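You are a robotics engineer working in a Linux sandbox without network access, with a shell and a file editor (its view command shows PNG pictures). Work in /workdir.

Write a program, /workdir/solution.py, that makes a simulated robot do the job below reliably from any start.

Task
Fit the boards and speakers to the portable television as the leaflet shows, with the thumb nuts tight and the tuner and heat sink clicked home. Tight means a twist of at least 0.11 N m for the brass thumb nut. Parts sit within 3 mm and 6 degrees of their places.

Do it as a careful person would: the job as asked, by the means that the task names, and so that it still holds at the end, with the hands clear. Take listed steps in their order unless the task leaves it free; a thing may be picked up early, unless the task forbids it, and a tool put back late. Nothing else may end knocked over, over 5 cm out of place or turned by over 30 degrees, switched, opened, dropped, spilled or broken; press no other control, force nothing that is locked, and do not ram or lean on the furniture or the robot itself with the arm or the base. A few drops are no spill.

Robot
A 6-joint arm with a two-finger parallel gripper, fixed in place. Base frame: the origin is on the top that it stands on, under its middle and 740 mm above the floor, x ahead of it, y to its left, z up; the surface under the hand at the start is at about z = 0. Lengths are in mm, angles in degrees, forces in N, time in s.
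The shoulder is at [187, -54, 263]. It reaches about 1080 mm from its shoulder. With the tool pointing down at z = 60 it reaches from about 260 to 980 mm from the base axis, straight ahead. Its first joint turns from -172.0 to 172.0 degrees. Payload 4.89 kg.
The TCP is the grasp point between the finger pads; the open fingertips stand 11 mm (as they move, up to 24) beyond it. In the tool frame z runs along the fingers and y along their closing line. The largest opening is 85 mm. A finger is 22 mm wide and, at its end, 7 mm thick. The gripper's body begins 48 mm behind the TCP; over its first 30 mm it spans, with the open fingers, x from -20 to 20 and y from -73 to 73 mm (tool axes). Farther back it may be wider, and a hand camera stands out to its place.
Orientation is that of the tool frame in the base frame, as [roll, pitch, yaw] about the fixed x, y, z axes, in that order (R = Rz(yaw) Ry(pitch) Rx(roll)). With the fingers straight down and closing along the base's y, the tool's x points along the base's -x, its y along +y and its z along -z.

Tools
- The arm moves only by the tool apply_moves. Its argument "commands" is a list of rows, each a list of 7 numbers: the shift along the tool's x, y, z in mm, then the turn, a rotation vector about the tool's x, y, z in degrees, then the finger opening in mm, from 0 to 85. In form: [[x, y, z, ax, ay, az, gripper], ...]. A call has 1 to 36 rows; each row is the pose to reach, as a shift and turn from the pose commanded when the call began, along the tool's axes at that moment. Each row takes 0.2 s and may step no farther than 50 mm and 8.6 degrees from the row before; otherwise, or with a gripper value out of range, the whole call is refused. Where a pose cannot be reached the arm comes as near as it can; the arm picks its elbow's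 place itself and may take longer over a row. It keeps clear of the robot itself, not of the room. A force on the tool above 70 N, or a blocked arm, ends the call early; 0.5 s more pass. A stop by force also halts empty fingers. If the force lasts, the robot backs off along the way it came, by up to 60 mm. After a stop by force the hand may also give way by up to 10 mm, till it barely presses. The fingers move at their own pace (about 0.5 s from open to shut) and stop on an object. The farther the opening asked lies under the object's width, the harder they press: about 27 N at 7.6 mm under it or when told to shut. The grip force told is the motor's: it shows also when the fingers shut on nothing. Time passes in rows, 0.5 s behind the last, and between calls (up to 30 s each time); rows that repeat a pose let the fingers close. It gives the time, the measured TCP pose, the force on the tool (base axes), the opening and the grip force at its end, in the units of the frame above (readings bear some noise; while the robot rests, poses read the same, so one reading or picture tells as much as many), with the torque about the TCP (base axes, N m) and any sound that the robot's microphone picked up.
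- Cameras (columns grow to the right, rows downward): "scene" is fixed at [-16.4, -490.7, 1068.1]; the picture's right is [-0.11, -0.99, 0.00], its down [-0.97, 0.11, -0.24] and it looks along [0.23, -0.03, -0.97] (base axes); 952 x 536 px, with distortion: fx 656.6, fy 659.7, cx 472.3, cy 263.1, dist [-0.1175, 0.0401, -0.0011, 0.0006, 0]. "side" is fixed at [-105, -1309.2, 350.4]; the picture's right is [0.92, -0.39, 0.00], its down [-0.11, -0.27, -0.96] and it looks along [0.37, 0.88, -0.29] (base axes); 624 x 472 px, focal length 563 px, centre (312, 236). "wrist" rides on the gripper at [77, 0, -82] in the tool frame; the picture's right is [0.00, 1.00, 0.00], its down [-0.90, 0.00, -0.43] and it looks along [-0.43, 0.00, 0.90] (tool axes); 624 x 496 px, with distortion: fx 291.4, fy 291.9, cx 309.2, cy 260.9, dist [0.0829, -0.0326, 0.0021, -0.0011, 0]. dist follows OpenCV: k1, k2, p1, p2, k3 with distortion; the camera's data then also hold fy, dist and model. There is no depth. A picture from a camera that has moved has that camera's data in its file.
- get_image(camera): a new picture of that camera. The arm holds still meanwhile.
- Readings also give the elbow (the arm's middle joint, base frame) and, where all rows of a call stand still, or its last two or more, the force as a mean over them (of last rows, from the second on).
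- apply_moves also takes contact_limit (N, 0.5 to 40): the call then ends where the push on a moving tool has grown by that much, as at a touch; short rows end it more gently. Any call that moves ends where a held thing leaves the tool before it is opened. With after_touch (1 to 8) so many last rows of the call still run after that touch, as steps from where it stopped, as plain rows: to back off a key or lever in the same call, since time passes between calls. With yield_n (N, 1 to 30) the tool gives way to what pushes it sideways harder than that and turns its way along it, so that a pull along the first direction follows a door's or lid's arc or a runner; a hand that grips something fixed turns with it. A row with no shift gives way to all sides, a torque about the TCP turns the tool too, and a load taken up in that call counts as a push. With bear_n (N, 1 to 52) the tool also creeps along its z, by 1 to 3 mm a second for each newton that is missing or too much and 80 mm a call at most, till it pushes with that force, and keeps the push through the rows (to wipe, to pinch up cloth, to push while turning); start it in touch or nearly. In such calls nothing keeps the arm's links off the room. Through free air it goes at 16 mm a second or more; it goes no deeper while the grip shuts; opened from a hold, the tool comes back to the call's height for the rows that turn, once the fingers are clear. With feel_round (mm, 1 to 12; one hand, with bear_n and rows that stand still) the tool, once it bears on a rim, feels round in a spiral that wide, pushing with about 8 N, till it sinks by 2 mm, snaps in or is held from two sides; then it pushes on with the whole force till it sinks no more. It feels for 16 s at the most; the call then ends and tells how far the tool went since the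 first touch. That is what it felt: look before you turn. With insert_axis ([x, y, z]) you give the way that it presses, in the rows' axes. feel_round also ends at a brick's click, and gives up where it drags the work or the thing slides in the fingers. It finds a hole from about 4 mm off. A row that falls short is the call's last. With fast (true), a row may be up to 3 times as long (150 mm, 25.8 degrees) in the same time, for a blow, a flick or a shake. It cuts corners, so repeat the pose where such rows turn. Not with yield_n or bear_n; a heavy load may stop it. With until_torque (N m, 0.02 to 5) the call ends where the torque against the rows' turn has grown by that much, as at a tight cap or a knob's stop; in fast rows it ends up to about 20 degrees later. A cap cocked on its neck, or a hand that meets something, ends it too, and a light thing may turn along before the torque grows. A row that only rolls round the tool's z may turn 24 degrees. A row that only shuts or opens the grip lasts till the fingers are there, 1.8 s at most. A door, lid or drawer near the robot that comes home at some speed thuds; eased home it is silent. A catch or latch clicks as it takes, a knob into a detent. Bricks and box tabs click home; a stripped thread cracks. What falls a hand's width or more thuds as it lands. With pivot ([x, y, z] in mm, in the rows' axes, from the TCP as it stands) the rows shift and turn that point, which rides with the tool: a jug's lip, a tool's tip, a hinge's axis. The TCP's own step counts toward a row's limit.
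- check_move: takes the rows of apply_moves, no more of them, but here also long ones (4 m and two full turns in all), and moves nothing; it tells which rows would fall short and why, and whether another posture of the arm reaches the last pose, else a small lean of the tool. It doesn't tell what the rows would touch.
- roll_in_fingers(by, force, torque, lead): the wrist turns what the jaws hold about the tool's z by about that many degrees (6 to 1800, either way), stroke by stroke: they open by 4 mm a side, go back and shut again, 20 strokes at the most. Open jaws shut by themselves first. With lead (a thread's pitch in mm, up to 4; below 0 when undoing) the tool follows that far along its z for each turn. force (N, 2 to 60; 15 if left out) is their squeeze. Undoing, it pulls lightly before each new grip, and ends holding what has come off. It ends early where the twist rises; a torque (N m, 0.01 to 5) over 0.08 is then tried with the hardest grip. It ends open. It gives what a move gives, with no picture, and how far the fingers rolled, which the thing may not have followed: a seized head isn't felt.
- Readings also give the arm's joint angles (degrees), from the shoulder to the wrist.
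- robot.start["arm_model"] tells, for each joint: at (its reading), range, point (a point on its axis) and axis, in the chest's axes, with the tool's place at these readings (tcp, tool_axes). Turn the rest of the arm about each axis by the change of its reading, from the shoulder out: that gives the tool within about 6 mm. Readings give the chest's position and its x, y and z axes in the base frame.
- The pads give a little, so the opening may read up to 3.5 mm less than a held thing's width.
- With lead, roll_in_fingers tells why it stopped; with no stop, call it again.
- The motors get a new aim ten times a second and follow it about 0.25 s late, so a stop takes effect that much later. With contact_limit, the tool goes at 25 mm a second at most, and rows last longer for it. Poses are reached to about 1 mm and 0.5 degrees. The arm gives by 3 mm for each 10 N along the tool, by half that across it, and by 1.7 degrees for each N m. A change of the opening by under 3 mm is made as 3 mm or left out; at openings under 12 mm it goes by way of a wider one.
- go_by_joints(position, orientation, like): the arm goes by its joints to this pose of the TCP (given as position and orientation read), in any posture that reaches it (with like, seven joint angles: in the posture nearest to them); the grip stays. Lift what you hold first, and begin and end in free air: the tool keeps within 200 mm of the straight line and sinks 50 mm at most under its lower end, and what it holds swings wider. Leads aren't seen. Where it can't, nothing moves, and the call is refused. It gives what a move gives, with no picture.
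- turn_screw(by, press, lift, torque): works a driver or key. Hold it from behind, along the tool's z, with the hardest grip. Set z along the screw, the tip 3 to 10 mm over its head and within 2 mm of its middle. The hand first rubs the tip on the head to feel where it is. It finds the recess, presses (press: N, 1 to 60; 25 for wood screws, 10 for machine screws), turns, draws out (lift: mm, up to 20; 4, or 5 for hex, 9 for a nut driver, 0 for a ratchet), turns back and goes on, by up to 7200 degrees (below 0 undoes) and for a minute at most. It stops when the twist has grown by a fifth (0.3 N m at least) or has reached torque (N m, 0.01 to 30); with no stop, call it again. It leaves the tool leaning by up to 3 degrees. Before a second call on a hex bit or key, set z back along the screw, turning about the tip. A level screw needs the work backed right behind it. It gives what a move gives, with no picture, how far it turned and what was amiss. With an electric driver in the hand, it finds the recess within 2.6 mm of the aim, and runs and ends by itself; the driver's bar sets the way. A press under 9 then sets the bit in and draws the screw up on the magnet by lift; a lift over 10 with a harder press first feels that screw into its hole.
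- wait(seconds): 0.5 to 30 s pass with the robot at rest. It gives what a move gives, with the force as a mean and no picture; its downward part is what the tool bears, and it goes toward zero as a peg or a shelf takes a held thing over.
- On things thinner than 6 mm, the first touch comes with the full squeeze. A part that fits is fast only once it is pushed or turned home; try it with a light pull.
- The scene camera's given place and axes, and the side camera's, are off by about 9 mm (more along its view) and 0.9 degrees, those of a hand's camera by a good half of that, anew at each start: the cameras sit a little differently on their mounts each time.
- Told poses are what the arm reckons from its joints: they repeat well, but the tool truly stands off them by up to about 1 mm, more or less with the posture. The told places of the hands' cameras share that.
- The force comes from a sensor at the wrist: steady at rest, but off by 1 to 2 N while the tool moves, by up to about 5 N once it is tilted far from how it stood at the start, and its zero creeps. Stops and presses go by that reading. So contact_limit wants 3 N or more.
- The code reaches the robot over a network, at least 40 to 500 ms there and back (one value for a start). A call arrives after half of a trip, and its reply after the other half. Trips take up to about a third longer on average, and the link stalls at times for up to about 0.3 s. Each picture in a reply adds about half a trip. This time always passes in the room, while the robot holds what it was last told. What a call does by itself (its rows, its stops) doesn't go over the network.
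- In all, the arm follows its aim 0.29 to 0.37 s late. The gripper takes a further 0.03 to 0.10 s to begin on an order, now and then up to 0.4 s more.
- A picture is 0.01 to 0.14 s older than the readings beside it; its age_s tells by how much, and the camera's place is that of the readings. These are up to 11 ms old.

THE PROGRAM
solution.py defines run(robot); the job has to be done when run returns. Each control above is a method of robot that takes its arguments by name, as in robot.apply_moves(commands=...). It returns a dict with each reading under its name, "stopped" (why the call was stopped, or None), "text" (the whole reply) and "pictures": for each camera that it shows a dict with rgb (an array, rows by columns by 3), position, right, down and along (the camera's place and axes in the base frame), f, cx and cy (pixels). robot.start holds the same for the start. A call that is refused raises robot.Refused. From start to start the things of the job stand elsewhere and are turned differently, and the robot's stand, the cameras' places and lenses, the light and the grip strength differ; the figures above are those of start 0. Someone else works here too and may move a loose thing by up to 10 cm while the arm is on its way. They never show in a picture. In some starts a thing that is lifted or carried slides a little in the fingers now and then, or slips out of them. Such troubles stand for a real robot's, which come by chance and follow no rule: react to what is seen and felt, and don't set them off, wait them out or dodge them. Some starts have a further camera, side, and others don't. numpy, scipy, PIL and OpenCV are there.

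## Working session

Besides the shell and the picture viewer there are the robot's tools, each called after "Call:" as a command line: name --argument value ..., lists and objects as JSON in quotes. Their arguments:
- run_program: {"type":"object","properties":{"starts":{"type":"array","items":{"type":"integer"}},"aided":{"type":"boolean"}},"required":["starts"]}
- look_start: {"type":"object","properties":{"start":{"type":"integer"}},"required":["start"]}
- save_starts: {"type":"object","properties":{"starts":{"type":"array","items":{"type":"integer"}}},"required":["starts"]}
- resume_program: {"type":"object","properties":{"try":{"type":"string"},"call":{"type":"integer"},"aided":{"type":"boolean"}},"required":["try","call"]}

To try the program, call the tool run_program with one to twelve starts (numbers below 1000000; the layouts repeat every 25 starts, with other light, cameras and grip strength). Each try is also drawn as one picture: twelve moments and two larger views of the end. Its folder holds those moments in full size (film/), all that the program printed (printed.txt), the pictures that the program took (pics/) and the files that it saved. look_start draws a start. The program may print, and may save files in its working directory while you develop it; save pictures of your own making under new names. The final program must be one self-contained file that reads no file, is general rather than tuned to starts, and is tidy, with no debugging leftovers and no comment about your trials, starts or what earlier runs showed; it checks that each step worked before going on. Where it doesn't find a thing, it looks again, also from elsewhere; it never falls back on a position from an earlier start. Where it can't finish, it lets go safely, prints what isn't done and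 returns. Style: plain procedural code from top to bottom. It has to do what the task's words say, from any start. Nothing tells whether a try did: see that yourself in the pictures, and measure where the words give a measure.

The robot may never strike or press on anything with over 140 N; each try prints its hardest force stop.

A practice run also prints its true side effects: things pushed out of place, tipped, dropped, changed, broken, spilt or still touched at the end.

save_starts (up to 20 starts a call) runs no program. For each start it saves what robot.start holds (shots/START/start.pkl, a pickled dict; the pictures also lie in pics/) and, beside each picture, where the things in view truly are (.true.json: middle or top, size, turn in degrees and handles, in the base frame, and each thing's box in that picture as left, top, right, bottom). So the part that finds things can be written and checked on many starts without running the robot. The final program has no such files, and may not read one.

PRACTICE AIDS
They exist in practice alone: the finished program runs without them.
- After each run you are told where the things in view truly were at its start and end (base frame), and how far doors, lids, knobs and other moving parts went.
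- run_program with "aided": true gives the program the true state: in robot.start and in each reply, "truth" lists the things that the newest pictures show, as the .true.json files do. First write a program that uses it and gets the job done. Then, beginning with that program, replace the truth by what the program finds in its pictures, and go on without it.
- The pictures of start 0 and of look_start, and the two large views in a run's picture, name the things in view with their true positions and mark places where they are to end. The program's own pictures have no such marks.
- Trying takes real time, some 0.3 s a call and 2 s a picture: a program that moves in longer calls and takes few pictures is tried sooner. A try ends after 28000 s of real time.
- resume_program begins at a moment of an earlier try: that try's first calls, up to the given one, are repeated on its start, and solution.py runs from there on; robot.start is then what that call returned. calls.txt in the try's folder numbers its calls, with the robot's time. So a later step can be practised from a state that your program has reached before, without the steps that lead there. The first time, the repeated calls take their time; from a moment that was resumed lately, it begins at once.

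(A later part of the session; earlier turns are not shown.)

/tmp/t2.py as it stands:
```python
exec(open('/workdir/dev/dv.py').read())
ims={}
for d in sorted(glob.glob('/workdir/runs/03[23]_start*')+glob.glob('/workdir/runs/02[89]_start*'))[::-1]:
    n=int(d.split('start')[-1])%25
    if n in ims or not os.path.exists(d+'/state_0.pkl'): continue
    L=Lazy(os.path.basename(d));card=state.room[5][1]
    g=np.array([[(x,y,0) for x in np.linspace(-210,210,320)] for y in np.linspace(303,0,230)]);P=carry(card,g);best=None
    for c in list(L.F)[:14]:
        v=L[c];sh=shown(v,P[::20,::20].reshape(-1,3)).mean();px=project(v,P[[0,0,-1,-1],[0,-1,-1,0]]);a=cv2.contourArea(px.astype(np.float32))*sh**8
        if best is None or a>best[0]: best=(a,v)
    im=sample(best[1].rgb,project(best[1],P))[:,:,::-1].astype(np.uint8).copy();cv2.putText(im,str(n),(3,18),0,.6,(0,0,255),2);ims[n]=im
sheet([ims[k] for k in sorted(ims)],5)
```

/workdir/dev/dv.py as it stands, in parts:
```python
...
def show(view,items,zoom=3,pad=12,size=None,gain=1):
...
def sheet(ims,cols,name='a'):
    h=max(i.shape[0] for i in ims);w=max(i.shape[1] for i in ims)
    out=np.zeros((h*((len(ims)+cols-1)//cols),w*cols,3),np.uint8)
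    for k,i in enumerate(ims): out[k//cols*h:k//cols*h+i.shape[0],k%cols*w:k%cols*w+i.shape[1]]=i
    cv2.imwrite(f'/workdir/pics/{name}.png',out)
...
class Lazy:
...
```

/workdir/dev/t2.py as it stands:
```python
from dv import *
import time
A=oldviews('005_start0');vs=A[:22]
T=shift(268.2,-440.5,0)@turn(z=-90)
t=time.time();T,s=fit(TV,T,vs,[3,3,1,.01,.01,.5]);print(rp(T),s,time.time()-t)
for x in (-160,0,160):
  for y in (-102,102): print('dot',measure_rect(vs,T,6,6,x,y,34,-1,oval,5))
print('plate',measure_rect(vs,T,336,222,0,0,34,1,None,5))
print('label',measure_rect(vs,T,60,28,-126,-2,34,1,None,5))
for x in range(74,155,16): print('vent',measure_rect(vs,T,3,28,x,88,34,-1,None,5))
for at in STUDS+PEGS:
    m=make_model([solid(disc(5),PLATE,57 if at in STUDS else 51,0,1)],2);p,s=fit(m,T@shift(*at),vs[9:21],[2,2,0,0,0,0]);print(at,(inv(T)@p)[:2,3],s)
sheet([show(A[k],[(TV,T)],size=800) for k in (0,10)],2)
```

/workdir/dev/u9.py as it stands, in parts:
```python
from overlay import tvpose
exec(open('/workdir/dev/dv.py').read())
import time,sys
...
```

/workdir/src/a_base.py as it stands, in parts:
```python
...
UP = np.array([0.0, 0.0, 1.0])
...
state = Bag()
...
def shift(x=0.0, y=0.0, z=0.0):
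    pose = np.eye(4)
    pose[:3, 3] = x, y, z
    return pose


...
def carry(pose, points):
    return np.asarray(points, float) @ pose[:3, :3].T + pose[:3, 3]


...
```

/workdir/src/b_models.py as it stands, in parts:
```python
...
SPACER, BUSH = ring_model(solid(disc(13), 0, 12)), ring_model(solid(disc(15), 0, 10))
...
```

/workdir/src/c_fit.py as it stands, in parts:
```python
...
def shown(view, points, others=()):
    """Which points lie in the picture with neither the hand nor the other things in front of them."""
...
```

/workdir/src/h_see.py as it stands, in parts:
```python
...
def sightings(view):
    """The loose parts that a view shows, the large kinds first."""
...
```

View /workdir/pics/a.png

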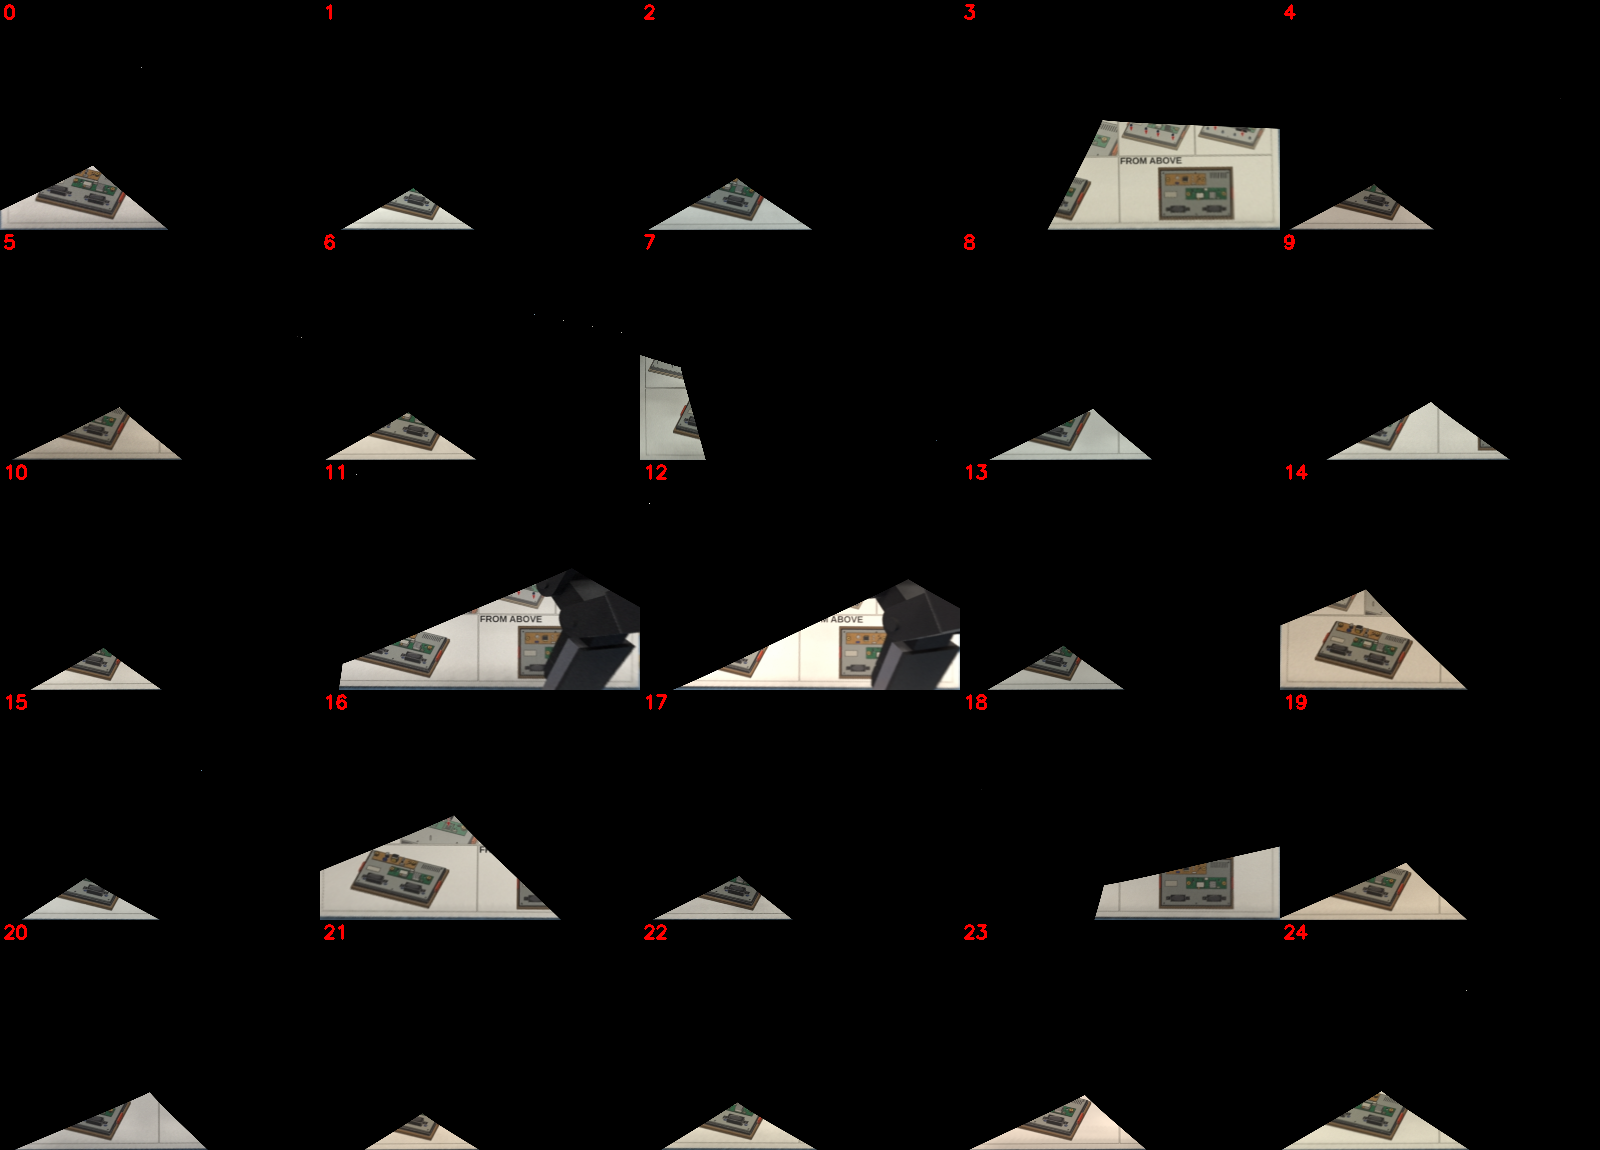

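```bash
cd /workdir; sed -i 's/a=cv2.contourArea(px.astype(np.float32))\*sh\*\*8/a=min(cv2.contourArea(px.astype(np.float32)),6e4)*sh**5/' /tmp/t2.py; python3 /tmp/t2.py; sed -n '/KEPT 0$/,/KEPT 1$/p' runs/033_start432/log.txt | head -8 | cut -c1-150; grep -A12 "KEPT 10$" runs/033_start442/log.txt | cut -c1-200
```

```text
[38 71] KEPT 0
[41 84] NO PLAN white spacer [ 466.84 -176.19    0.      0.      0.  ]
[46 121] look white spacer [ 145.97 -508.79    0.      0.      0.  ] 0.93 grip 16.0 13 cost 22.7 1
[47 121] recheck [ 146.21 -508.35    0.     45.      0.  ] [0.48 0.14 0.   0.   0.   0.  ] 0.97
[49 125] creep [-0.66 -0.31  0.08] [-2.6, -0.4, -0.6]  None
[50 127] grip 12.8 23.4 [-3.1, -0.8, -0.7]
[51 127] recheck [ 145.94 -508.32   -0.11   45.      0.  ] [ 0.03  0.28 -0.01  0.    0.    0.  ] 0.85
[52 129] creep [-0.66 -0.11 -0.02] [-2.7, -1.0, -1.0]  None
[368 1325] KEPT 10
[371 1331] NO WAY tuner [ 519.5  -701.34    0.    131.67    0.  ]
[374 1343] NO WAY tuner [ 519.5  -701.34    0.    131.67    0.  ]
[380 1367] look tuner [ 519.5  -701.34    0.    131.67    0.  ] 0.88 grip 15.0 24 cost 46.84 1
[381 1367] recheck [ 520.84 -700.29    0.    131.73    0.  ] [-0.11 -1.7   0.    0.    0.    0.06] 0.91
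[383 1372] creep [0.37 0.39 0.09] [-0.9, -0.8, 0.6]  None
[384 1373] grip 24.0 28.9 [0.0, -0.1, -0.1]
[385 1373] recheck [ 521.98 -700.98   -1.04  130.65    0.  ] [-0.7  -0.4   0.    0.    0.   -0.96] 0.7
[386 1375] creep [-0.03  0.09 -0.51] [-0.9, -0.4, -1.0]  None
[390 1391] hand [ 0.05 -0.19  0.25  0.28  0.   -0.01] 0.67  24.0
[390 1391] tv [ 0.13  0.44  0.15 -0.03  0.06 -0.04] 0.89
[392 1395] creep [-0.28  0.59  4.87] [-1.3, 0.1, 0.0] stopped in row 7: the force on None
[397 1403] creep [ 0.27 -0.25  0.01] [-1.6, 0.0, -0.2]  None
```

View /workdir/pics/a.png

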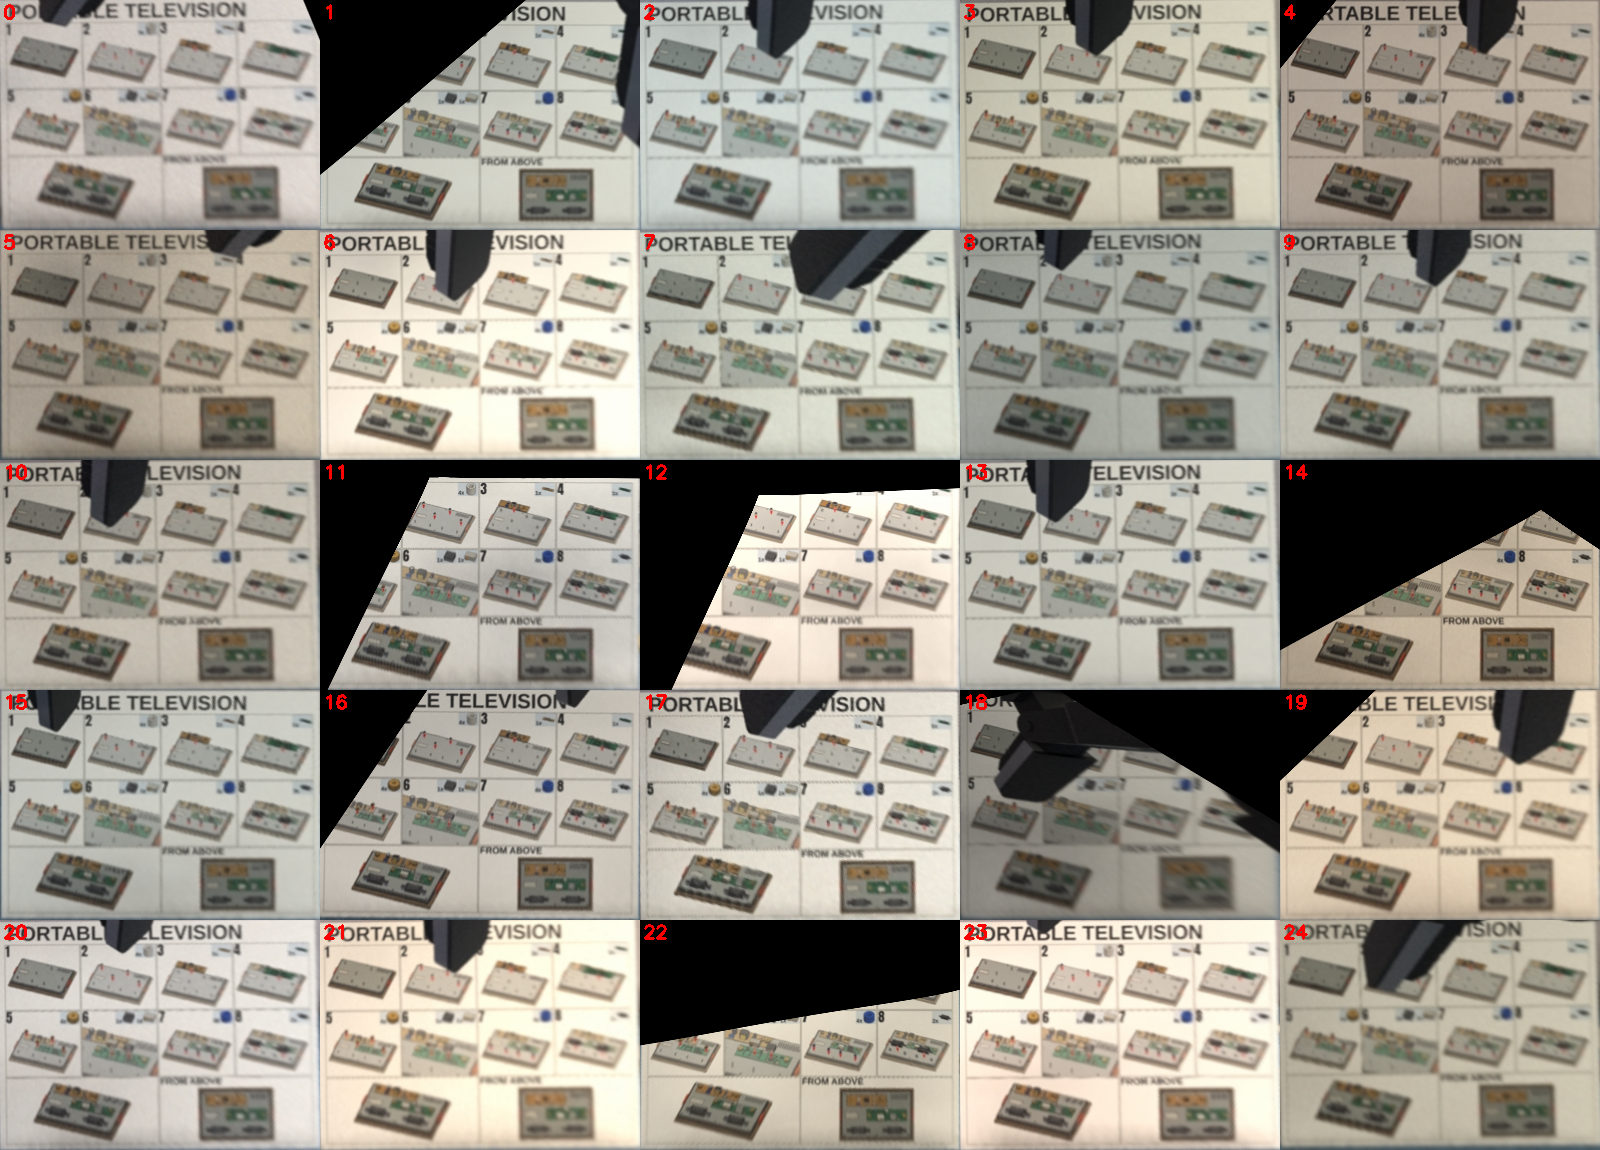

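```bash
cd /workdir; cat > /tmp/t2.py <<'E'
exec(open('/workdir/dev/dv.py').read())
L=Lazy('033_start432');ims=[];pt=np.array([466.84,-176.19,0]);print(carry(inv(state.tv),pt),carry(inv(state.room[5][1]),pt),list(L.F)[:16])
for c in list(L.F)[:14]:
    v=L[c]
    if shown(v,pt[None]+6*UP)[0]:
        ims.append(show(v,[(SPACER,shift(*pt))],size=260,pad=25));cv2.putText(ims[-1],str(c),(5,20),0,.6,(0,0,255),1)
        print(c,[(p.kind.name,round(p.support,2)) for p in sightings(v) if norm(p.pose[:3,3]-pt)<20])
sheet(ims,6)
E
python3 /tmp/t2.py
```

```text
[-213.91  149.21    0.  ] [-204.71   -6.13   -2.64] [4, 7, 10, 13, 16, 19, 22, 26, 29, 32, 35, 38, 41, 44, 47, 51]
4 []
7 []
10 []
19 []
32 []
35 [('white spacer', np.float64(0.73))]
38 []
41 []
```

View /workdir/pics/a.png

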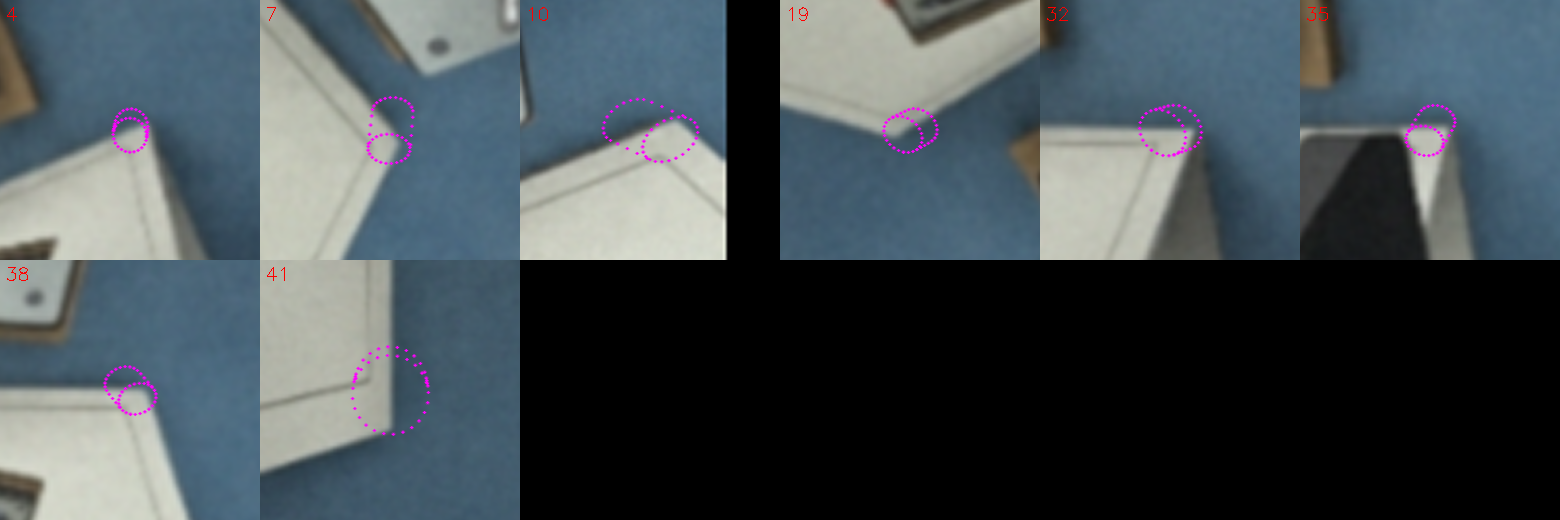

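```bash
cd /workdir; cat final.sh; ./final.sh; wc solution.py; grep -n "log(\|print(\|open(\|pickle\|truth\|\.call\b\|rp(" solution.py; cat src/[a-x]_*.py | diff - solution.py | grep '^>' ; grep -n "^ *#" solution.py | grep -v -- "-----"; awk 'length>124{print FNR": "length}' solution.py; tail -5 solution.py; python3 -c "import solution; print('ok')"
```

```text
#!/bin/bash
cd /workdir; cat src/[a-x]_*.py | grep -vE '^\s*(if .*: |else: )?log\(' > solution.py
python3 dev/lint.py; python3 -c "import solution"; wc solution.py
unused globals ['run']
shadows in shift {'x', 'y'}
shadows in turn {'x', 'y'}
shadows in oblong {'x', 'y', 'width'}
shadows in oval {'x', 'y', 'width'}
shadows in disc {'x', 'y'}
shadows in make_model {'k'}
shadows in board_model {'x'}
shadows in project {'x', 'y'}
shadows in adjust {'k', 'width'}
shadows in scan {'x', 'y'}
shadows in spot {'x', 'y'}
shadows in arm_shape {'x'}
shadows in hand_shape {'x', 'y', 'tip'}
shadows in hand_model {'y', 'tip'}
shadows in line {'k'}
shadows in detour {'k'}
shadows in find_route {'k'}
shadows in change_side {'k'}
shadows in place_room {'x'}
shadows in fit_leaflet {'x'}
shadows in find_leaflet {'x'}
shadows in calibrate {'x', 'y'}
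shadows in pinches {'x', 'y', 'width'}
shadows in skew_pinches {'width'}
shadows in edge_pinches {'x'}
shadows in rescue_grips {'width'}
shadows in make_kind {'k'}
shadows in right_way_round {'y'}
shadows in stances {'k'}
shadows in spare_places {'x', 'y'}
shadows in survey {'x', 'y'}
unused fields set()
over 124: 0
 1695 11025 82941 solution.py
 1695 11025 82941 solution.py
195:    log = np.log(rgb + 10)
803:def come_into_the_open():
815:    come_into_the_open()
1135:    now, then = (cv2.GaussianBlur(np.log(sample(v.rgb, project(v, flat.points)) + 25), (0, 0), 1.2) for v in (view, before))
1689:            print("The television was not found.")
1691:        print("The robot refused a call:", refusal)
1695:    print("Not fitted: " + ", ".join(kind.name for kind, _ in left) if left else "All parts are fitted.")
129:# The television's frame lies on the table under its middle: x along it, y toward the leaflet.
144:# The bench's fixed equipment, in the same frame: the boards' rack, the instruments, the wall and the test leads.
154:# A leaning card such as the leaflet, and the robot's stand and the table top in the base frame.
162:# The parts, each with its origin under its middle.
1370:        # A place that is the best lead for a second time needs less proof.
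1447:        # A ring may ride up in the grip, which one picture cannot tell from a shift along the fingers' width.
        print("The robot refused a call:", refusal)
        if holding():
            lower_till_borne()
            let_go(state.held.release)
    print("Not fitted: " + ", ".join(kind.name for kind, _ in left) if left else "All parts are fitted.")
ok
```

Call:
run_program --starts '[451,452,456,461,462,464,466,468,469,471,474,475]'

```text
start 451: the program ran to its end; ended at 1601 s after 561 calls; force stops 0; side effects: none; picture: runs/034_start451/film.png
truly, at the start (base frame, mm): white spacer middle [439.0, -286.0, 6.0], turned 89.0 degrees; blue bush middle [627.0, -261.0, 5.0], turned -102.0 degrees; white spacer middle [763.0, -471.0, 6.0], turned 19.0 degrees; blue bush middle [442.0, -346.0, 5.0], turned -175.0 degrees; white spacer middle [660.0, -295.0, 6.0], turned 11.0 degrees; blue bush middle [636.0, -503.0, 5.0], turned -163.0 degrees; white spacer middle [486.0, -305.0, 6.0], turned -39.0 degrees; blue bush middle [574.0, -290.0, 5.0], turned -131.0 degrees; slim speaker middle [372.0, 327.0, 12.0], turned -61.0 degrees; slim speaker middle [792.0, -183.0, 12.0], turned -44.0 degrees; brown supply board middle [291.0, 107.0, 28.0], turned 45.0 degrees; green signal board middle [228.0, 171.0, 23.0], turned 45.0 degrees; brass thumb nut middle [848.0, -81.0, 7.0], turned 82.0 degrees; brass thumb nut middle [695.0, -241.0, 7.0], turned 95.0 degrees; brass thumb nut middle [636.0, -208.0, 7.0], turned -78.0 degrees; brass thumb nut middle [689.0, -172.0, 7.0], turned 131.0 degrees
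truly, at the end (base frame, mm): white spacer middle [452.0, 95.0, 40.0], turned 113.0 degrees; blue bush middle [473.0, -135.0, 39.0], turned -83.0 degrees; white spacer middle [596.0, -151.0, 40.0], turned 80.0 degrees; blue bush middle [346.0, -8.0, 39.0], turned -174.0 degrees; white spacer middle [577.0, -29.0, 40.0], turned 25.0 degrees; blue bush middle [544.0, -206.0, 39.0], turned 168.0 degrees; white spacer middle [472.0, -27.0, 40.0], turned -11.0 degrees; blue bush middle [417.0, -78.0, 39.0], turned -117.0 degrees; slim speaker middle [381.0, -44.0, 47.0], turned -45.0 degrees; slim speaker middle [508.0, -171.0, 47.0], turned -45.0 degrees; brown supply board middle [514.0, 33.0, 58.0], turned -45.0 degrees; green signal board middle [534.0, -89.0, 53.0], turned -45.0 degrees; brass thumb nut middle [596.0, -151.0, 54.0], turned -4.0 degrees; brass thumb nut middle [472.0, -26.0, 55.0], turned 123.0 degrees; brass thumb nut middle [452.0, 95.0, 55.0], turned -25.0 degrees; brass thumb nut middle [576.0, -29.0, 55.0], turned 140.0 degrees
All parts are fitted.

start 452: the program ran to its end; ended at 1477 s after 513 calls; force stops 0; side effects: none; picture: runs/034_start452/film.png
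truly, at the start (base frame, mm): white spacer middle [182.0, -644.0, 6.0], turned 125.0 degrees; blue bush middle [139.0, -574.0, 5.0], turned 167.0 degrees; white spacer middle [207.0, -608.0, 6.0], turned -66.0 degrees; blue bush middle [136.0, -803.0, 5.0], turned 129.0 degrees; white spacer middle [172.0, -712.0, 6.0], turned -39.0 degrees; blue bush middle [243.0, -624.0, 5.0], turned -122.0 degrees; white spacer middle [20.0, -584.0, 6.0], turned -26.0 degrees; blue bush middle [44.0, -490.0, 5.0], turned -89.0 degrees; slim speaker middle [453.0, -101.0, 12.0], turned -107.0 degrees; slim speaker middle [493.0, -681.0, 12.0], turned 174.0 degrees; brown supply board middle [282.0, -130.0, 28.0], turned 0.0 degrees; green signal board middle [334.0, 34.0, 18.0], turned 70.0 degrees; brass thumb nut middle [286.0, -706.0, 7.0], turned 22.0 degrees; brass thumb nut middle [297.0, -630.0, 7.0], turned 60.0 degrees; brass thumb nut middle [410.0, -740.0, 7.0], turned 51.0 degrees; brass thumb nut middle [389.0, -680.0, 7.0], turned 90.0 degrees
truly, at the end (base frame, mm): white spacer middle [387.0, -428.0, 40.0], turned 156.0 degrees; blue bush middle [239.0, -350.0, 39.0], turned -162.0 degrees; white spacer middle [387.0, -252.0, 40.0], turned -5.0 degrees; blue bush middle [239.0, -530.0, 39.0], turned 173.0 degrees; white spacer middle [315.0, -529.0, 40.0], turned -8.0 degrees; blue bush middle [239.0, -430.0, 39.0], turned -90.0 degrees; white spacer middle [315.0, -352.0, 40.0], turned -26.0 degrees; blue bush middle [239.0, -250.0, 39.0], turned -89.0 degrees; slim speaker middle [239.0, -300.0, 47.0], turned -90.0 degrees; slim speaker middle [239.0, -480.0, 47.0], turned 90.0 degrees; brown supply board middle [387.0, -341.0, 58.0], turned -90.0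 degrees; green signal board middle [316.0, -441.0, 53.0], turned -90.0 degrees; brass thumb nut middle [315.0, -352.0, 54.0], turned -27.0 degrees; brass thumb nut middle [387.0, -252.0, 54.0], turned 98.0 degrees; brass thumb nut middle [315.0, -528.0, 55.0], turned 18.0 degrees; brass thumb nut middle [387.0, -428.0, 54.0], turned 39.0 degrees
All parts are fitted.

start 456: the program ran to its end; ended at 1509 s after 518 calls; force stops 0; side effects: none; picture: runs/034_start456/film.png
truly, at the start (base frame, mm): white spacer middle [259.0, -815.0, 6.0], turned 58.0 degrees; blue bush middle [139.0, -557.0, 5.0], turned 76.0 degrees; white spacer middle [98.0, -592.0, 6.0], turned -72.0 degrees; blue bush middle [104.0, -775.0, 5.0], turned -103.0 degrees; white spacer middle [247.0, -657.0, 6.0], turned 15.0 degrees; blue bush middle [97.0, -628.0, 5.0], turned -60.0 degrees; white spacer middle [236.0, -615.0, 6.0], turned 133.0 degrees; blue bush middle [265.0, -693.0, 5.0], turned 119.0 degrees; slim speaker middle [422.0, 56.0, 12.0], turned -139.0 degrees; slim speaker middle [399.0, -678.0, 12.0], turned -108.0 degrees; brown supply board middle [282.0, -130.0, 28.0], turned 0.0 degrees; green signal board middle [282.0, -40.0, 23.0], turned 0.0 degrees; brass thumb nut middle [404.0, -776.0, 7.0], turned -57.0 degrees; brass thumb nut middle [315.0, -842.0, 7.0], turned -151.0 degrees; brass thumb nut middle [479.0, -652.0, 7.0], turned -25.0 degrees; brass thumb nut middle [506.0, -696.0, 7.0], turned 44.0 degrees
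truly, at the end (base frame, mm): white spacer middle [315.0, -528.0, 40.0], turned 44.0 degrees; blue bush middle [239.0, -250.0, 39.0], turned 64.0 degrees; white spacer middle [315.0, -352.0, 40.0], turned -27.0 degrees; blue bush middle [239.0, -530.0, 39.0], turned -58.0 degrees; white spacer middle [387.0, -428.0, 40.0], turned 16.0 degrees; blue bush middle [239.0, -350.0, 39.0], turned -73.0 degrees; white spacer middle [387.0, -253.0, 40.0], turned 145.0 degrees; blue bush middle [239.0, -430.0, 39.0], turned 120.0 degrees; slim speaker middle [239.0, -301.0, 47.0], turned 90.0 degrees; slim speaker middle [239.0, -481.0, 47.0], turned -90.0 degrees; brown supply board middle [387.0, -340.0, 58.0], turned -90.0 degrees; green signal board middle [315.0, -440.0, 53.0], turned -90.0 degrees; brass thumb nut middle [315.0, -352.0, 54.0], turned -137.0 degrees; brass thumb nut middle [315.0, -528.0, 54.0], turned -156.0 degrees; brass thumb nut middle [387.0, -252.0, 54.0], turned -35.0 degrees; brass thumb nut middle [387.0, -428.0, 54.0], turned 40.0 degrees
All parts are fitted.

start 461: the program ran to its end; ended at 1537 s after 534 calls; force stops 0; side effects: none; picture: runs/034_start461/film.png
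truly, at the start (base frame, mm): white spacer middle [505.0, -156.0, 6.0], turned -113.0 degrees; blue bush middle [493.0, -110.0, 5.0], turned 20.0 degrees; white spacer middle [227.0, -41.0, 6.0], turned -33.0 degrees; blue bush middle [372.0, -213.0, 5.0], turned -104.0 degrees; white spacer middle [418.0, -44.0, 6.0], turned -120.0 degrees; blue bush middle [292.0, -212.0, 5.0], turned 173.0 degrees; white spacer middle [318.0, -118.0, 6.0], turned 146.0 degrees; blue bush middle [376.0, -247.0, 5.0], turned -178.0 degrees; slim speaker middle [1013.0, -428.0, 12.0], turned 25.0 degrees; slim speaker middle [286.0, -464.0, 12.0], turned 87.0 degrees; brown supply board middle [870.0, -282.0, 28.0], turned -90.0 degrees; green signal board middle [1020.0, -281.0, 11.0], turned 178.0 degrees; brass thumb nut middle [395.0, -348.0, 7.0], turned 64.0 degrees; brass thumb nut middle [343.0, -498.0, 7.0], turned 43.0 degrees; brass thumb nut middle [201.0, -301.0, 7.0], turned 175.0 degrees; brass thumb nut middle [304.0, -559.0, 7.0], turned 98.0 degrees
truly, at the end (base frame, mm): white spacer middle [747.0, -387.0, 40.0], turned -83.0 degrees; blue bush middle [750.0, -239.0, 39.0], turned 65.0 degrees; blue bush middle [570.0, -239.0, 39.0], turned -93.0 degrees; white spacer middle [649.0, -315.0, 40.0], turned -109.0 degrees; blue bush middle [470.0, -239.0, 39.0], turned -145.0 degrees; blue bush middle [650.0, -239.0, 39.0], turned 165.0 degrees; slim speaker middle [700.0, -239.0, 47.0], turned 0.0 degrees; slim speaker middle [519.0, -240.0, 47.0], turned -180.0 degrees; brown supply board middle [660.0, -387.0, 58.0], turned 180.0 degrees; green signal board middle [560.0, -315.0, 53.0], turned 180.0 degrees; brass thumb nut middle [748.0, -387.0, 54.0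], turned 104.0 degrees; brass thumb nut middle [572.0, -387.0, 55.0], turned 75.0 degrees; brass thumb nut middle [472.0, -315.0, 54.0], turned 167.0 degrees; brass thumb nut middle [648.0, -315.0, 54.0], turned 91.0 degrees; silver tuner middle [590.0, -302.0, 56.0], turned 180.0 degrees; black heat sink middle [529.0, -309.0, 57.0], turned 180.0 degrees
All parts are fitted.

start 462: the program ran to its end; ended at 1530 s after 523 calls; force stops 0; side effects: none; picture: runs/034_start462/film.png
truly, at the start (base frame, mm): white spacer middle [516.0, -119.0, 6.0], turned 106.0 degrees; blue bush middle [300.0, -264.0, 5.0], turned 167.0 degrees; white spacer middle [441.0, -75.0, 6.0], turned 141.0 degrees; blue bush middle [608.0, -65.0, 5.0], turned 162.0 degrees; white spacer middle [604.0, -139.0, 6.0], turned 79.0 degrees; blue bush middle [529.0, -78.0, 5.0], turned 72.0 degrees; white spacer middle [483.0, -248.0, 6.0], turned 26.0 degrees; blue bush middle [469.0, -141.0, 5.0], turned -161.0 degrees; slim speaker middle [993.0, -448.0, 12.0], turned -144.0 degrees; slim speaker middle [405.0, -432.0, 12.0], turned 176.0 degrees; brown supply board middle [970.0, -282.0, 28.0], turned -90.0 degrees; green signal board middle [1060.0, -282.0, 23.0], turned -90.0 degrees; brass thumb nut middle [330.0, -326.0, 7.0], turned 118.0 degrees; brass thumb nut middle [438.0, -498.0, 7.0], turned -15.0 degrees; brass thumb nut middle [314.0, -371.0, 7.0], turned 128.0 degrees; brass thumb nut middle [376.0, -365.0, 7.0], turned -115.0 degrees
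truly, at the end (base frame, mm): white spacer middle [748.0, -315.0, 40.0], turned 125.0 degrees; blue bush middle [850.0, -239.0, 39.0], turned 129.0 degrees; blue bush middle [750.0, -239.0, 39.0], turned 26.0 degrees; blue bush middle [670.0, -239.0, 39.0], turned 170.0 degrees; slim speaker middle [799.0, -239.0, 47.0], turned -180.0 degrees; slim speaker middle [621.0, -239.0, 47.0], turned 180.0 degrees; brown supply board middle [761.0, -387.0, 58.0], turned -180.0 degrees; green signal board middle [661.0, -315.0, 53.0], turned 180.0 degrees; brass thumb nut middle [748.0, -315.0, 55.0], turned 161.0 degrees; brass thumb nut middle [848.0, -387.0, 54.0], turned 24.0 degrees; brass thumb nut middle [572.0, -315.0, 54.0], turned 137.0 degrees; brass thumb nut middle [672.0, -387.0, 54.0], turned 155.0 degrees; silver tuner middle [691.0, -302.0, 56.0], turned 180.0 degrees; black heat sink middle [630.0, -309.0, 57.0], turned -1.0 degrees; television leaflet middle [710.0, -586.0, 133.0], turned 180.0 degrees
All parts are fitted.

start 464: the program ran to its end; ended at 1809 s after 586 calls; force stops 2, the hardest at 70 N; side effects: none; picture: runs/034_start464/film.png
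truly, at the start (base frame, mm): white spacer middle [464.0, -110.0, 6.0], turned 3.0 degrees; blue bush middle [316.0, -234.0, 5.0], turned 24.0 degrees; white spacer middle [471.0, -204.0, 6.0], turned -118.0 degrees; blue bush middle [546.0, -288.0, 5.0], turned 63.0 degrees; white spacer middle [351.0, -274.0, 6.0], turned -60.0 degrees; blue bush middle [439.0, -163.0, 5.0], turned 69.0 degrees; white spacer middle [410.0, -270.0, 6.0], turned 49.0 degrees; blue bush middle [431.0, -306.0, 5.0], turned -68.0 degrees; slim speaker middle [309.0, 510.0, 12.0], turned 77.0 degrees; slim speaker middle [683.0, -131.0, 12.0], turned 72.0 degrees; brown supply board middle [150.0, 249.0, 28.0], turned 45.0 degrees; green signal board middle [53.0, 376.0, 10.0], turned -60.0 degrees; brass thumb nut middle [565.0, -153.0, 7.0], turned 138.0 degrees; brass thumb nut middle [746.0, 35.0, 7.0], turned 161.0 degrees; brass thumb nut middle [724.0, 90.0, 7.0], turned 110.0 degrees; brass thumb nut middle [651.0, -52.0, 7.0], turned -174.0 degrees
truly, at the end (base frame, mm): white spacer middle [311.0, 236.0, 40.0], turned 98.0 degrees; blue bush middle [275.0, 63.0, 39.0], turned 23.0 degrees; white spacer middle [435.0, 113.0, 40.0], turned -116.0 degrees; blue bush middle [402.0, -64.0, 39.0], turned 79.0 degrees; white spacer middle [331.0, 115.0, 40.0], turned 23.0 degrees; blue bush middle [204.0, 133.0, 39.0], turned 66.0 degrees; white spacer middle [455.0, -9.0, 40.0], turned 152.0 degrees; blue bush middle [331.0, 6.0, 39.0], turned -53.0 degrees; slim speaker middle [240.0, 98.0, 47.0], turned 135.0 degrees; slim speaker middle [367.0, -29.0, 47.0], turned -45.0 degrees; brown supply board middle [372.0, 175.0, 58.0], turned -45.0 degrees; green signal board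 middle [393.0, 53.0, 53.0], turned -45.0 degrees; brass thumb nut middle [330.0, 115.0, 54.0], turned 112.0 degrees; brass thumb nut middle [455.0, -9.0, 54.0], turned 78.0 degrees; brass thumb nut middle [310.0, 237.0, 54.0], turned 128.0 degrees; brass thumb nut middle [435.0, 112.0, 54.0], turned 174.0 degrees
All parts are fitted.

start 466: the program ran to its end; ended at 50 s after 32 calls; force stops 0; side effects: none; picture: runs/034_start466/film.png
truly, at the start (base frame, mm): white spacer middle [359.0, -245.0, 6.0], turned -19.0 degrees; blue bush middle [443.0, -222.0, 5.0], turned 121.0 degrees; white spacer middle [473.0, -108.0, 6.0], turned -99.0 degrees; blue bush middle [391.0, -182.0, 5.0], turned -21.0 degrees; white spacer middle [366.0, -141.0, 6.0], turned -67.0 degrees; blue bush middle [556.0, -232.0, 5.0], turned -30.0 degrees; white spacer middle [461.0, -328.0, 6.0], turned -120.0 degrees; blue bush middle [519.0, -331.0, 5.0], turned 116.0 degrees; slim speaker middle [216.0, 403.0, 12.0], turned 147.0 degrees; slim speaker middle [736.0, 105.0, 12.0], turned 69.0 degrees; brown supply board middle [150.0, 249.0, 28.0], turned 45.0 degrees; green signal board middle [86.0, 313.0, 23.0], turned 45.0 degrees; brass thumb nut middle [700.0, -53.0, 7.0], turned -104.0 degrees; brass thumb nut middle [654.0, -97.0, 7.0], turned -63.0 degrees; brass thumb nut middle [574.0, -69.0, 7.0], turned 116.0 degrees; brass thumb nut middle [620.0, -49.0, 7.0], turned -84.0 degrees
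truly, at the end (base frame, mm): white spacer middle [359.0, -245.0, 6.0], turned -19.0 degrees; blue bush middle [443.0, -222.0, 5.0], turned 121.0 degrees; white spacer middle [473.0, -108.0, 6.0], turned -99.0 degrees; blue bush middle [391.0, -182.0, 5.0], turned -21.0 degrees; white spacer middle [366.0, -141.0, 6.0], turned -67.0 degrees; blue bush middle [556.0, -232.0, 5.0], turned -30.0 degrees; white spacer middle [461.0, -328.0, 6.0], turned -120.0 degrees; blue bush middle [519.0, -331.0, 5.0], turned 116.0 degrees; slim speaker middle [216.0, 403.0, 12.0], turned 147.0 degrees; slim speaker middle [736.0, 105.0, 12.0], turned 69.0 degrees; brown supply board middle [150.0, 249.0, 28.0], turned 45.0 degrees; green signal board middle [86.0, 313.0, 23.0], turned 45.0 degrees; brass thumb nut middle [700.0, -53.0, 7.0], turned -104.0 degrees; brass thumb nut middle [654.0, -97.0, 7.0], turned -63.0 degrees; brass thumb nut middle [574.0, -69.0, 7.0], turned 116.0 degrees; brass thumb nut middle [620.0, -49.0, 7.0], turned -84.0 degrees
The television was not found.
Not fitted: white spacer, white spacer, white spacer, white spacer, brown supply board, green signal board, brass thumb nut, brass thumb nut, brass thumb nut, brass thumb nut, tuner, heat sink, blue bush, blue bush, blue bush, blue bush, slim speaker, slim speaker

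start 468: the program ran to its end; ended at 1545 s after 510 calls; force stops 1, the hardest at 70 N; side effects: none; picture: runs/034_start468/film.png
truly, at the start (base frame, mm): white spacer middle [424.0, -264.0, 6.0], turned -139.0 degrees; blue bush middle [326.0, -155.0, 5.0], turned 30.0 degrees; white spacer middle [415.0, -201.0, 6.0], turned 161.0 degrees; blue bush middle [486.0, -121.0, 5.0], turned -38.0 degrees; white spacer middle [490.0, -294.0, 6.0], turned -97.0 degrees; blue bush middle [447.0, -175.0, 5.0], turned -94.0 degrees; white spacer middle [534.0, -335.0, 6.0], turned 44.0 degrees; blue bush middle [356.0, -277.0, 5.0], turned 29.0 degrees; slim speaker middle [164.0, 523.0, 12.0], turned -50.0 degrees; slim speaker middle [658.0, -53.0, 12.0], turned -50.0 degrees; brown supply board middle [150.0, 249.0, 28.0], turned 45.0 degrees; green signal board middle [86.0, 313.0, 23.0], turned 45.0 degrees; brass thumb nut middle [653.0, -213.0, 7.0], turned 57.0 degrees; brass thumb nut middle [561.0, -27.0, 7.0], turned 21.0 degrees; brass thumb nut middle [653.0, 28.0, 7.0], turned -46.0 degrees; brass thumb nut middle [760.0, 46.0, 7.0], turned 55.0 degrees
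truly, at the end (base frame, mm): white spacer middle [435.0, 113.0, 40.0], turned -140.0 degrees; blue bush middle [204.0, 134.0, 39.0], turned 32.0 degrees; white spacer middle [310.0, 236.0, 40.0], turned 160.0 degrees; blue bush middle [275.0, 63.0, 39.0], turned -40.0 degrees; white spacer middle [330.0, 115.0, 40.0], turned -97.0 degrees; blue bush middle [332.0, 6.0, 39.0], turned -95.0 degrees; white spacer middle [455.0, -10.0, 40.0], turned 42.0 degrees; blue bush middle [402.0, -64.0, 39.0], turned 73.0 degrees; slim speaker middle [240.0, 98.0, 47.0], turned -45.0 degrees; slim speaker middle [367.0, -30.0, 47.0], turned -45.0 degrees; brown supply board middle [373.0, 174.0, 58.0], turned -45.0 degrees; green signal board middle [392.0, 53.0, 53.0], turned -45.0 degrees; brass thumb nut middle [455.0, -9.0, 54.0], turned 12.0 degrees; brass thumb nut middle [310.0, 237.0, 54.0], turned 45.0 degrees; brass thumb nut middle [435.0, 112.0, 54.0], turned -36.0 degrees; brass thumb nut middle [330.0, 115.0, 54.0], turned -12.0 degrees
All parts are fitted.

start 469: the program ran to its end; ended at 1973 s after 816 calls; force stops 0; side effects: none; picture: runs/034_start469/film.png
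truly, at the start (base frame, mm): white spacer middle [565.0, -388.0, 6.0], turned 155.0 degrees; blue bush middle [387.0, -488.0, 5.0], turned 19.0 degrees; white spacer middle [532.0, -443.0, 6.0], turned 147.0 degrees; blue bush middle [603.0, -449.0, 5.0], turned 105.0 degrees; white spacer middle [401.0, -549.0, 6.0], turned -109.0 degrees; blue bush middle [418.0, -332.0, 5.0], turned -122.0 degrees; white spacer middle [682.0, -560.0, 6.0], turned 53.0 degrees; blue bush middle [609.0, -648.0, 5.0], turned -18.0 degrees; slim speaker middle [356.0, 299.0, 12.0], turned 61.0 degrees; slim speaker middle [762.0, -292.0, 12.0], turned -49.0 degrees; brown supply board middle [256.0, 1.0, 28.0], turned 45.0 degrees; green signal board middle [164.0, 158.0, 18.0], turned -35.0 degrees; brass thumb nut middle [635.0, -297.0, 7.0], turned -29.0 degrees; brass thumb nut middle [709.0, -224.0, 7.0], turned -135.0 degrees; brass thumb nut middle [720.0, -426.0, 7.0], turned 49.0 degrees; brass thumb nut middle [695.0, -297.0, 7.0], turned -52.0 degrees
truly, at the end (base frame, mm): white spacer middle [416.0, -11.0, 40.0], turned 156.0 degrees; blue bush middle [387.0, -488.0, 5.0], turned 19.0 degrees; white spacer middle [541.0, -135.0, 40.0], turned 126.0 degrees; blue bush middle [603.0, -449.0, 5.0], turned 105.0 degrees; white spacer middle [401.0, -549.0, 6.0], turned -109.0 degrees; blue bush middle [418.0, -332.0, 5.0], turned -122.0 degrees; white spacer middle [436.0, -132.0, 40.0], turned -37.0 degrees; blue bush middle [609.0, -648.0, 5.0], turned -18.0 degrees; slim speaker middle [356.0, 299.0, 12.0], turned 61.0 degrees; slim speaker middle [762.0, -292.0, 12.0], turned -49.0 degrees; brown supply board middle [256.0, 1.0, 28.0], turned 45.0 degrees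; green signal board middle [164.0, 158.0, 18.0], turned -35.0 degrees; brass thumb nut middle [635.0, -297.0, 7.0], turned -29.0 degrees; brass thumb nut middle [709.0, -224.0, 7.0], turned -135.0 degrees; brass thumb nut middle [720.0, -426.0, 7.0], turned 49.0 degrees; brass thumb nut middle [695.0, -297.0, 7.0], turned -52.0 degrees
Not fitted: white spacer, brown supply board, green signal board, brass thumb nut, brass thumb nut, brass thumb nut, brass thumb nut, tuner, heat sink, blue bush, blue bush, blue bush, blue bush, slim speaker, slim speaker

start 471: the program ran to its end; ended at 1808 s after 607 calls; force stops 0; side effects: none; picture: runs/034_start471/film.png
truly, at the start (base frame, mm): white spacer middle [241.0, -735.0, 6.0], turned -43.0 degrees; blue bush middle [94.0, -692.0, 5.0], turned 171.0 degrees; white spacer middle [99.0, -545.0, 6.0], turned -160.0 degrees; blue bush middle [111.0, -510.0, 5.0], turned 21.0 degrees; white spacer middle [185.0, -692.0, 6.0], turned 105.0 degrees; blue bush middle [193.0, -657.0, 5.0], turned -106.0 degrees; white spacer middle [226.0, -842.0, 6.0], turned -147.0 degrees; blue bush middle [259.0, -633.0, 5.0], turned -180.0 degrees; slim speaker middle [515.0, -100.0, 12.0], turned -156.0 degrees; slim speaker middle [591.0, -690.0, 12.0], turned 28.0 degrees; brown supply board middle [118.0, -364.0, 12.0], turned 69.0 degrees; green signal board middle [317.0, 25.0, 16.0], turned 180.0 degrees; brass thumb nut middle [291.0, -832.0, 7.0], turned -13.0 degrees; brass thumb nut middle [413.0, -641.0, 7.0], turned -79.0 degrees; brass thumb nut middle [366.0, -598.0, 7.0], turned 55.0 degrees; brass thumb nut middle [437.0, -801.0, 7.0], turned 120.0 degrees
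truly, at the end (base frame, mm): white spacer middle [315.0, -353.0, 40.0], turned 19.0 degrees; blue bush middle [239.0, -530.0, 39.0], turned -162.0 degrees; white spacer middle [387.0, -252.0, 40.0], turned -84.0 degrees; blue bush middle [239.0, -250.0, 39.0], turned 22.0 degrees; white spacer middle [387.0, -428.0, 40.0], turned 146.0 degrees; blue bush middle [239.0, -430.0, 39.0], turned -122.0 degrees; white spacer middle [314.0, -528.0, 40.0], turned -102.0 degrees; blue bush middle [239.0, -350.0, 39.0], turned -128.0 degrees; slim speaker middle [239.0, -300.0, 47.0], turned 90.0 degrees; slim speaker middle [239.0, -480.0, 47.0], turned 90.0 degrees; brown supply board middle [387.0, -340.0, 58.0], turned -90.0 degrees; green signal board middle [315.0, -440.0, 53.0], turned -90.0 degrees; brass thumb nut middle [315.0, -528.0, 54.0], turned -20.0 degrees; brass thumb nut middle [387.0, -428.0, 54.0], turned -60.0 degrees; brass thumb nut middle [387.0, -252.0, 54.0], turned -151.0 degrees; brass thumb nut middle [315.0, -352.0, 54.0], turned 57.0 degrees
All parts are fitted.

start 474: the program ran to its end; ended at 1957 s after 697 calls; force stops 0; side effects: none; picture: runs/034_start474/film.png
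truly, at the start (base frame, mm): white spacer middle [257.0, -688.0, 6.0], turned 159.0 degrees; blue bush middle [146.0, -637.0, 5.0], turned -73.0 degrees; white spacer middle [196.0, -780.0, 6.0], turned 39.0 degrees; blue bush middle [71.0, -706.0, 5.0], turned -156.0 degrees; white spacer middle [230.0, -847.0, 6.0], turned 0.0 degrees; blue bush middle [189.0, -733.0, 5.0], turned -37.0 degrees; white spacer middle [269.0, -778.0, 6.0], turned 12.0 degrees; blue bush middle [168.0, -872.0, 5.0], turned 156.0 degrees; slim speaker middle [515.0, -113.0, 12.0], turned 104.0 degrees; slim speaker middle [444.0, -746.0, 12.0], turned -93.0 degrees; brown supply board middle [282.0, -180.0, 28.0], turned 0.0 degrees; green signal board middle [297.0, -6.0, 17.0], turned -48.0 degrees; brass thumb nut middle [458.0, -453.0, 7.0], turned -7.0 degrees; brass thumb nut middle [327.0, -753.0, 7.0], turned -116.0 degrees; brass thumb nut middle [364.0, -833.0, 7.0], turned 167.0 degrees; brass thumb nut middle [367.0, -687.0, 7.0], turned 138.0 degrees
truly, at the end (base frame, mm): white spacer middle [388.0, -302.0, 40.0], turned 158.0 degrees; blue bush middle [239.0, -400.0, 39.0], turned -36.0 degrees; white spacer middle [315.0, -403.0, 40.0], turned 26.0 degrees; blue bush middle [239.0, -480.0, 39.0], turned -113.0 degrees; white spacer middle [314.0, -578.0, 40.0], turned -12.0 degrees; blue bush middle [239.0, -300.0, 39.0], turned -95.0 degrees; white spacer middle [387.0, -478.0, 40.0], turned -5.0 degrees; blue bush middle [239.0, -580.0, 39.0], turned 110.0 degrees; slim speaker middle [239.0, -350.0, 47.0], turned 90.0 degrees; slim speaker middle [239.0, -530.0, 47.0], turned -90.0 degrees; brown supply board middle [387.0, -390.0, 58.0], turned -90.0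 degrees; green signal board middle [315.0, -490.0, 53.0], turned -90.0 degrees; brass thumb nut middle [387.0, -302.0, 55.0], turned -12.0 degrees; brass thumb nut middle [315.0, -402.0, 54.0], turned -107.0 degrees; brass thumb nut middle [315.0, -578.0, 54.0], turned -167.0 degrees; brass thumb nut middle [387.0, -478.0, 54.0], turned 142.0 degrees
All parts are fitted.

start 475: the program did not end by itself; ended at 17752 s after 5665 calls; force stops 0; side effects: none; picture: runs/034_start475/film.png
truly, at the start (base frame, mm): white spacer middle [198.0, -813.0, 6.0], turned -177.0 degrees; blue bush middle [41.0, -798.0, 5.0], turned 176.0 degrees; white spacer middle [145.0, -792.0, 6.0], turned -52.0 degrees; blue bush middle [64.0, -655.0, 5.0], turned -121.0 degrees; white spacer middle [173.0, -682.0, 6.0], turned -92.0 degrees; blue bush middle [73.0, -570.0, 5.0], turned 80.0 degrees; white spacer middle [104.0, -631.0, 6.0], turned -170.0 degrees; blue bush middle [108.0, -876.0, 5.0], turned -144.0 degrees; slim speaker middle [411.0, -191.0, 12.0], turned 164.0 degrees; slim speaker middle [316.0, -737.0, 12.0], turned 166.0 degrees; brown supply board middle [232.0, -180.0, 28.0], turned 0.0 degrees; green signal board middle [232.0, -90.0, 23.0], turned 0.0 degrees; brass thumb nut middle [324.0, -799.0, 7.0], turned -24.0 degrees; brass thumb nut middle [280.0, -801.0, 7.0], turned -101.0 degrees; brass thumb nut middle [239.0, -671.0, 7.0], turned -133.0 degrees; brass thumb nut middle [383.0, -846.0, 7.0], turned -92.0 degrees
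truly, at the end (base frame, mm): white spacer middle [265.0, -577.0, 40.0], turned 157.0 degrees; blue bush middle [189.0, -480.0, 39.0], turned 174.0 degrees; white spacer middle [265.0, -401.0, 40.0], turned -66.0 degrees; blue bush middle [189.0, -400.0, 39.0], turned -76.0 degrees; white spacer middle [337.0, -478.0, 40.0], turned -91.0 degrees; blue bush middle [189.0, -300.0, 39.0], turned 65.0 degrees; white spacer middle [337.0, -302.0, 40.0], turned -141.0 degrees; blue bush middle [190.0, -580.0, 39.0], turned -84.0 degrees; slim speaker middle [189.0, -350.0, 47.0], turned 90.0 degrees; slim speaker middle [24.0, -524.0, 12.0], turned 132.0 degrees; brown supply board middle [337.0, -390.0, 58.0], turned -90.0 degrees; green signal board middle [266.0, -490.0, 53.0], turned -90.0 degrees; brass thumb nut middle [337.0, -478.0, 55.0], turned 5.0 degrees; brass thumb nut middle [265.0, -402.0, 54.0], turned 177.0 degrees; brass thumb nut middle [337.0, -302.0, 54.0], turned -100.0 degrees; brass thumb nut middle [265.0, -578.0, 55.0], turned -50.0 degrees
```

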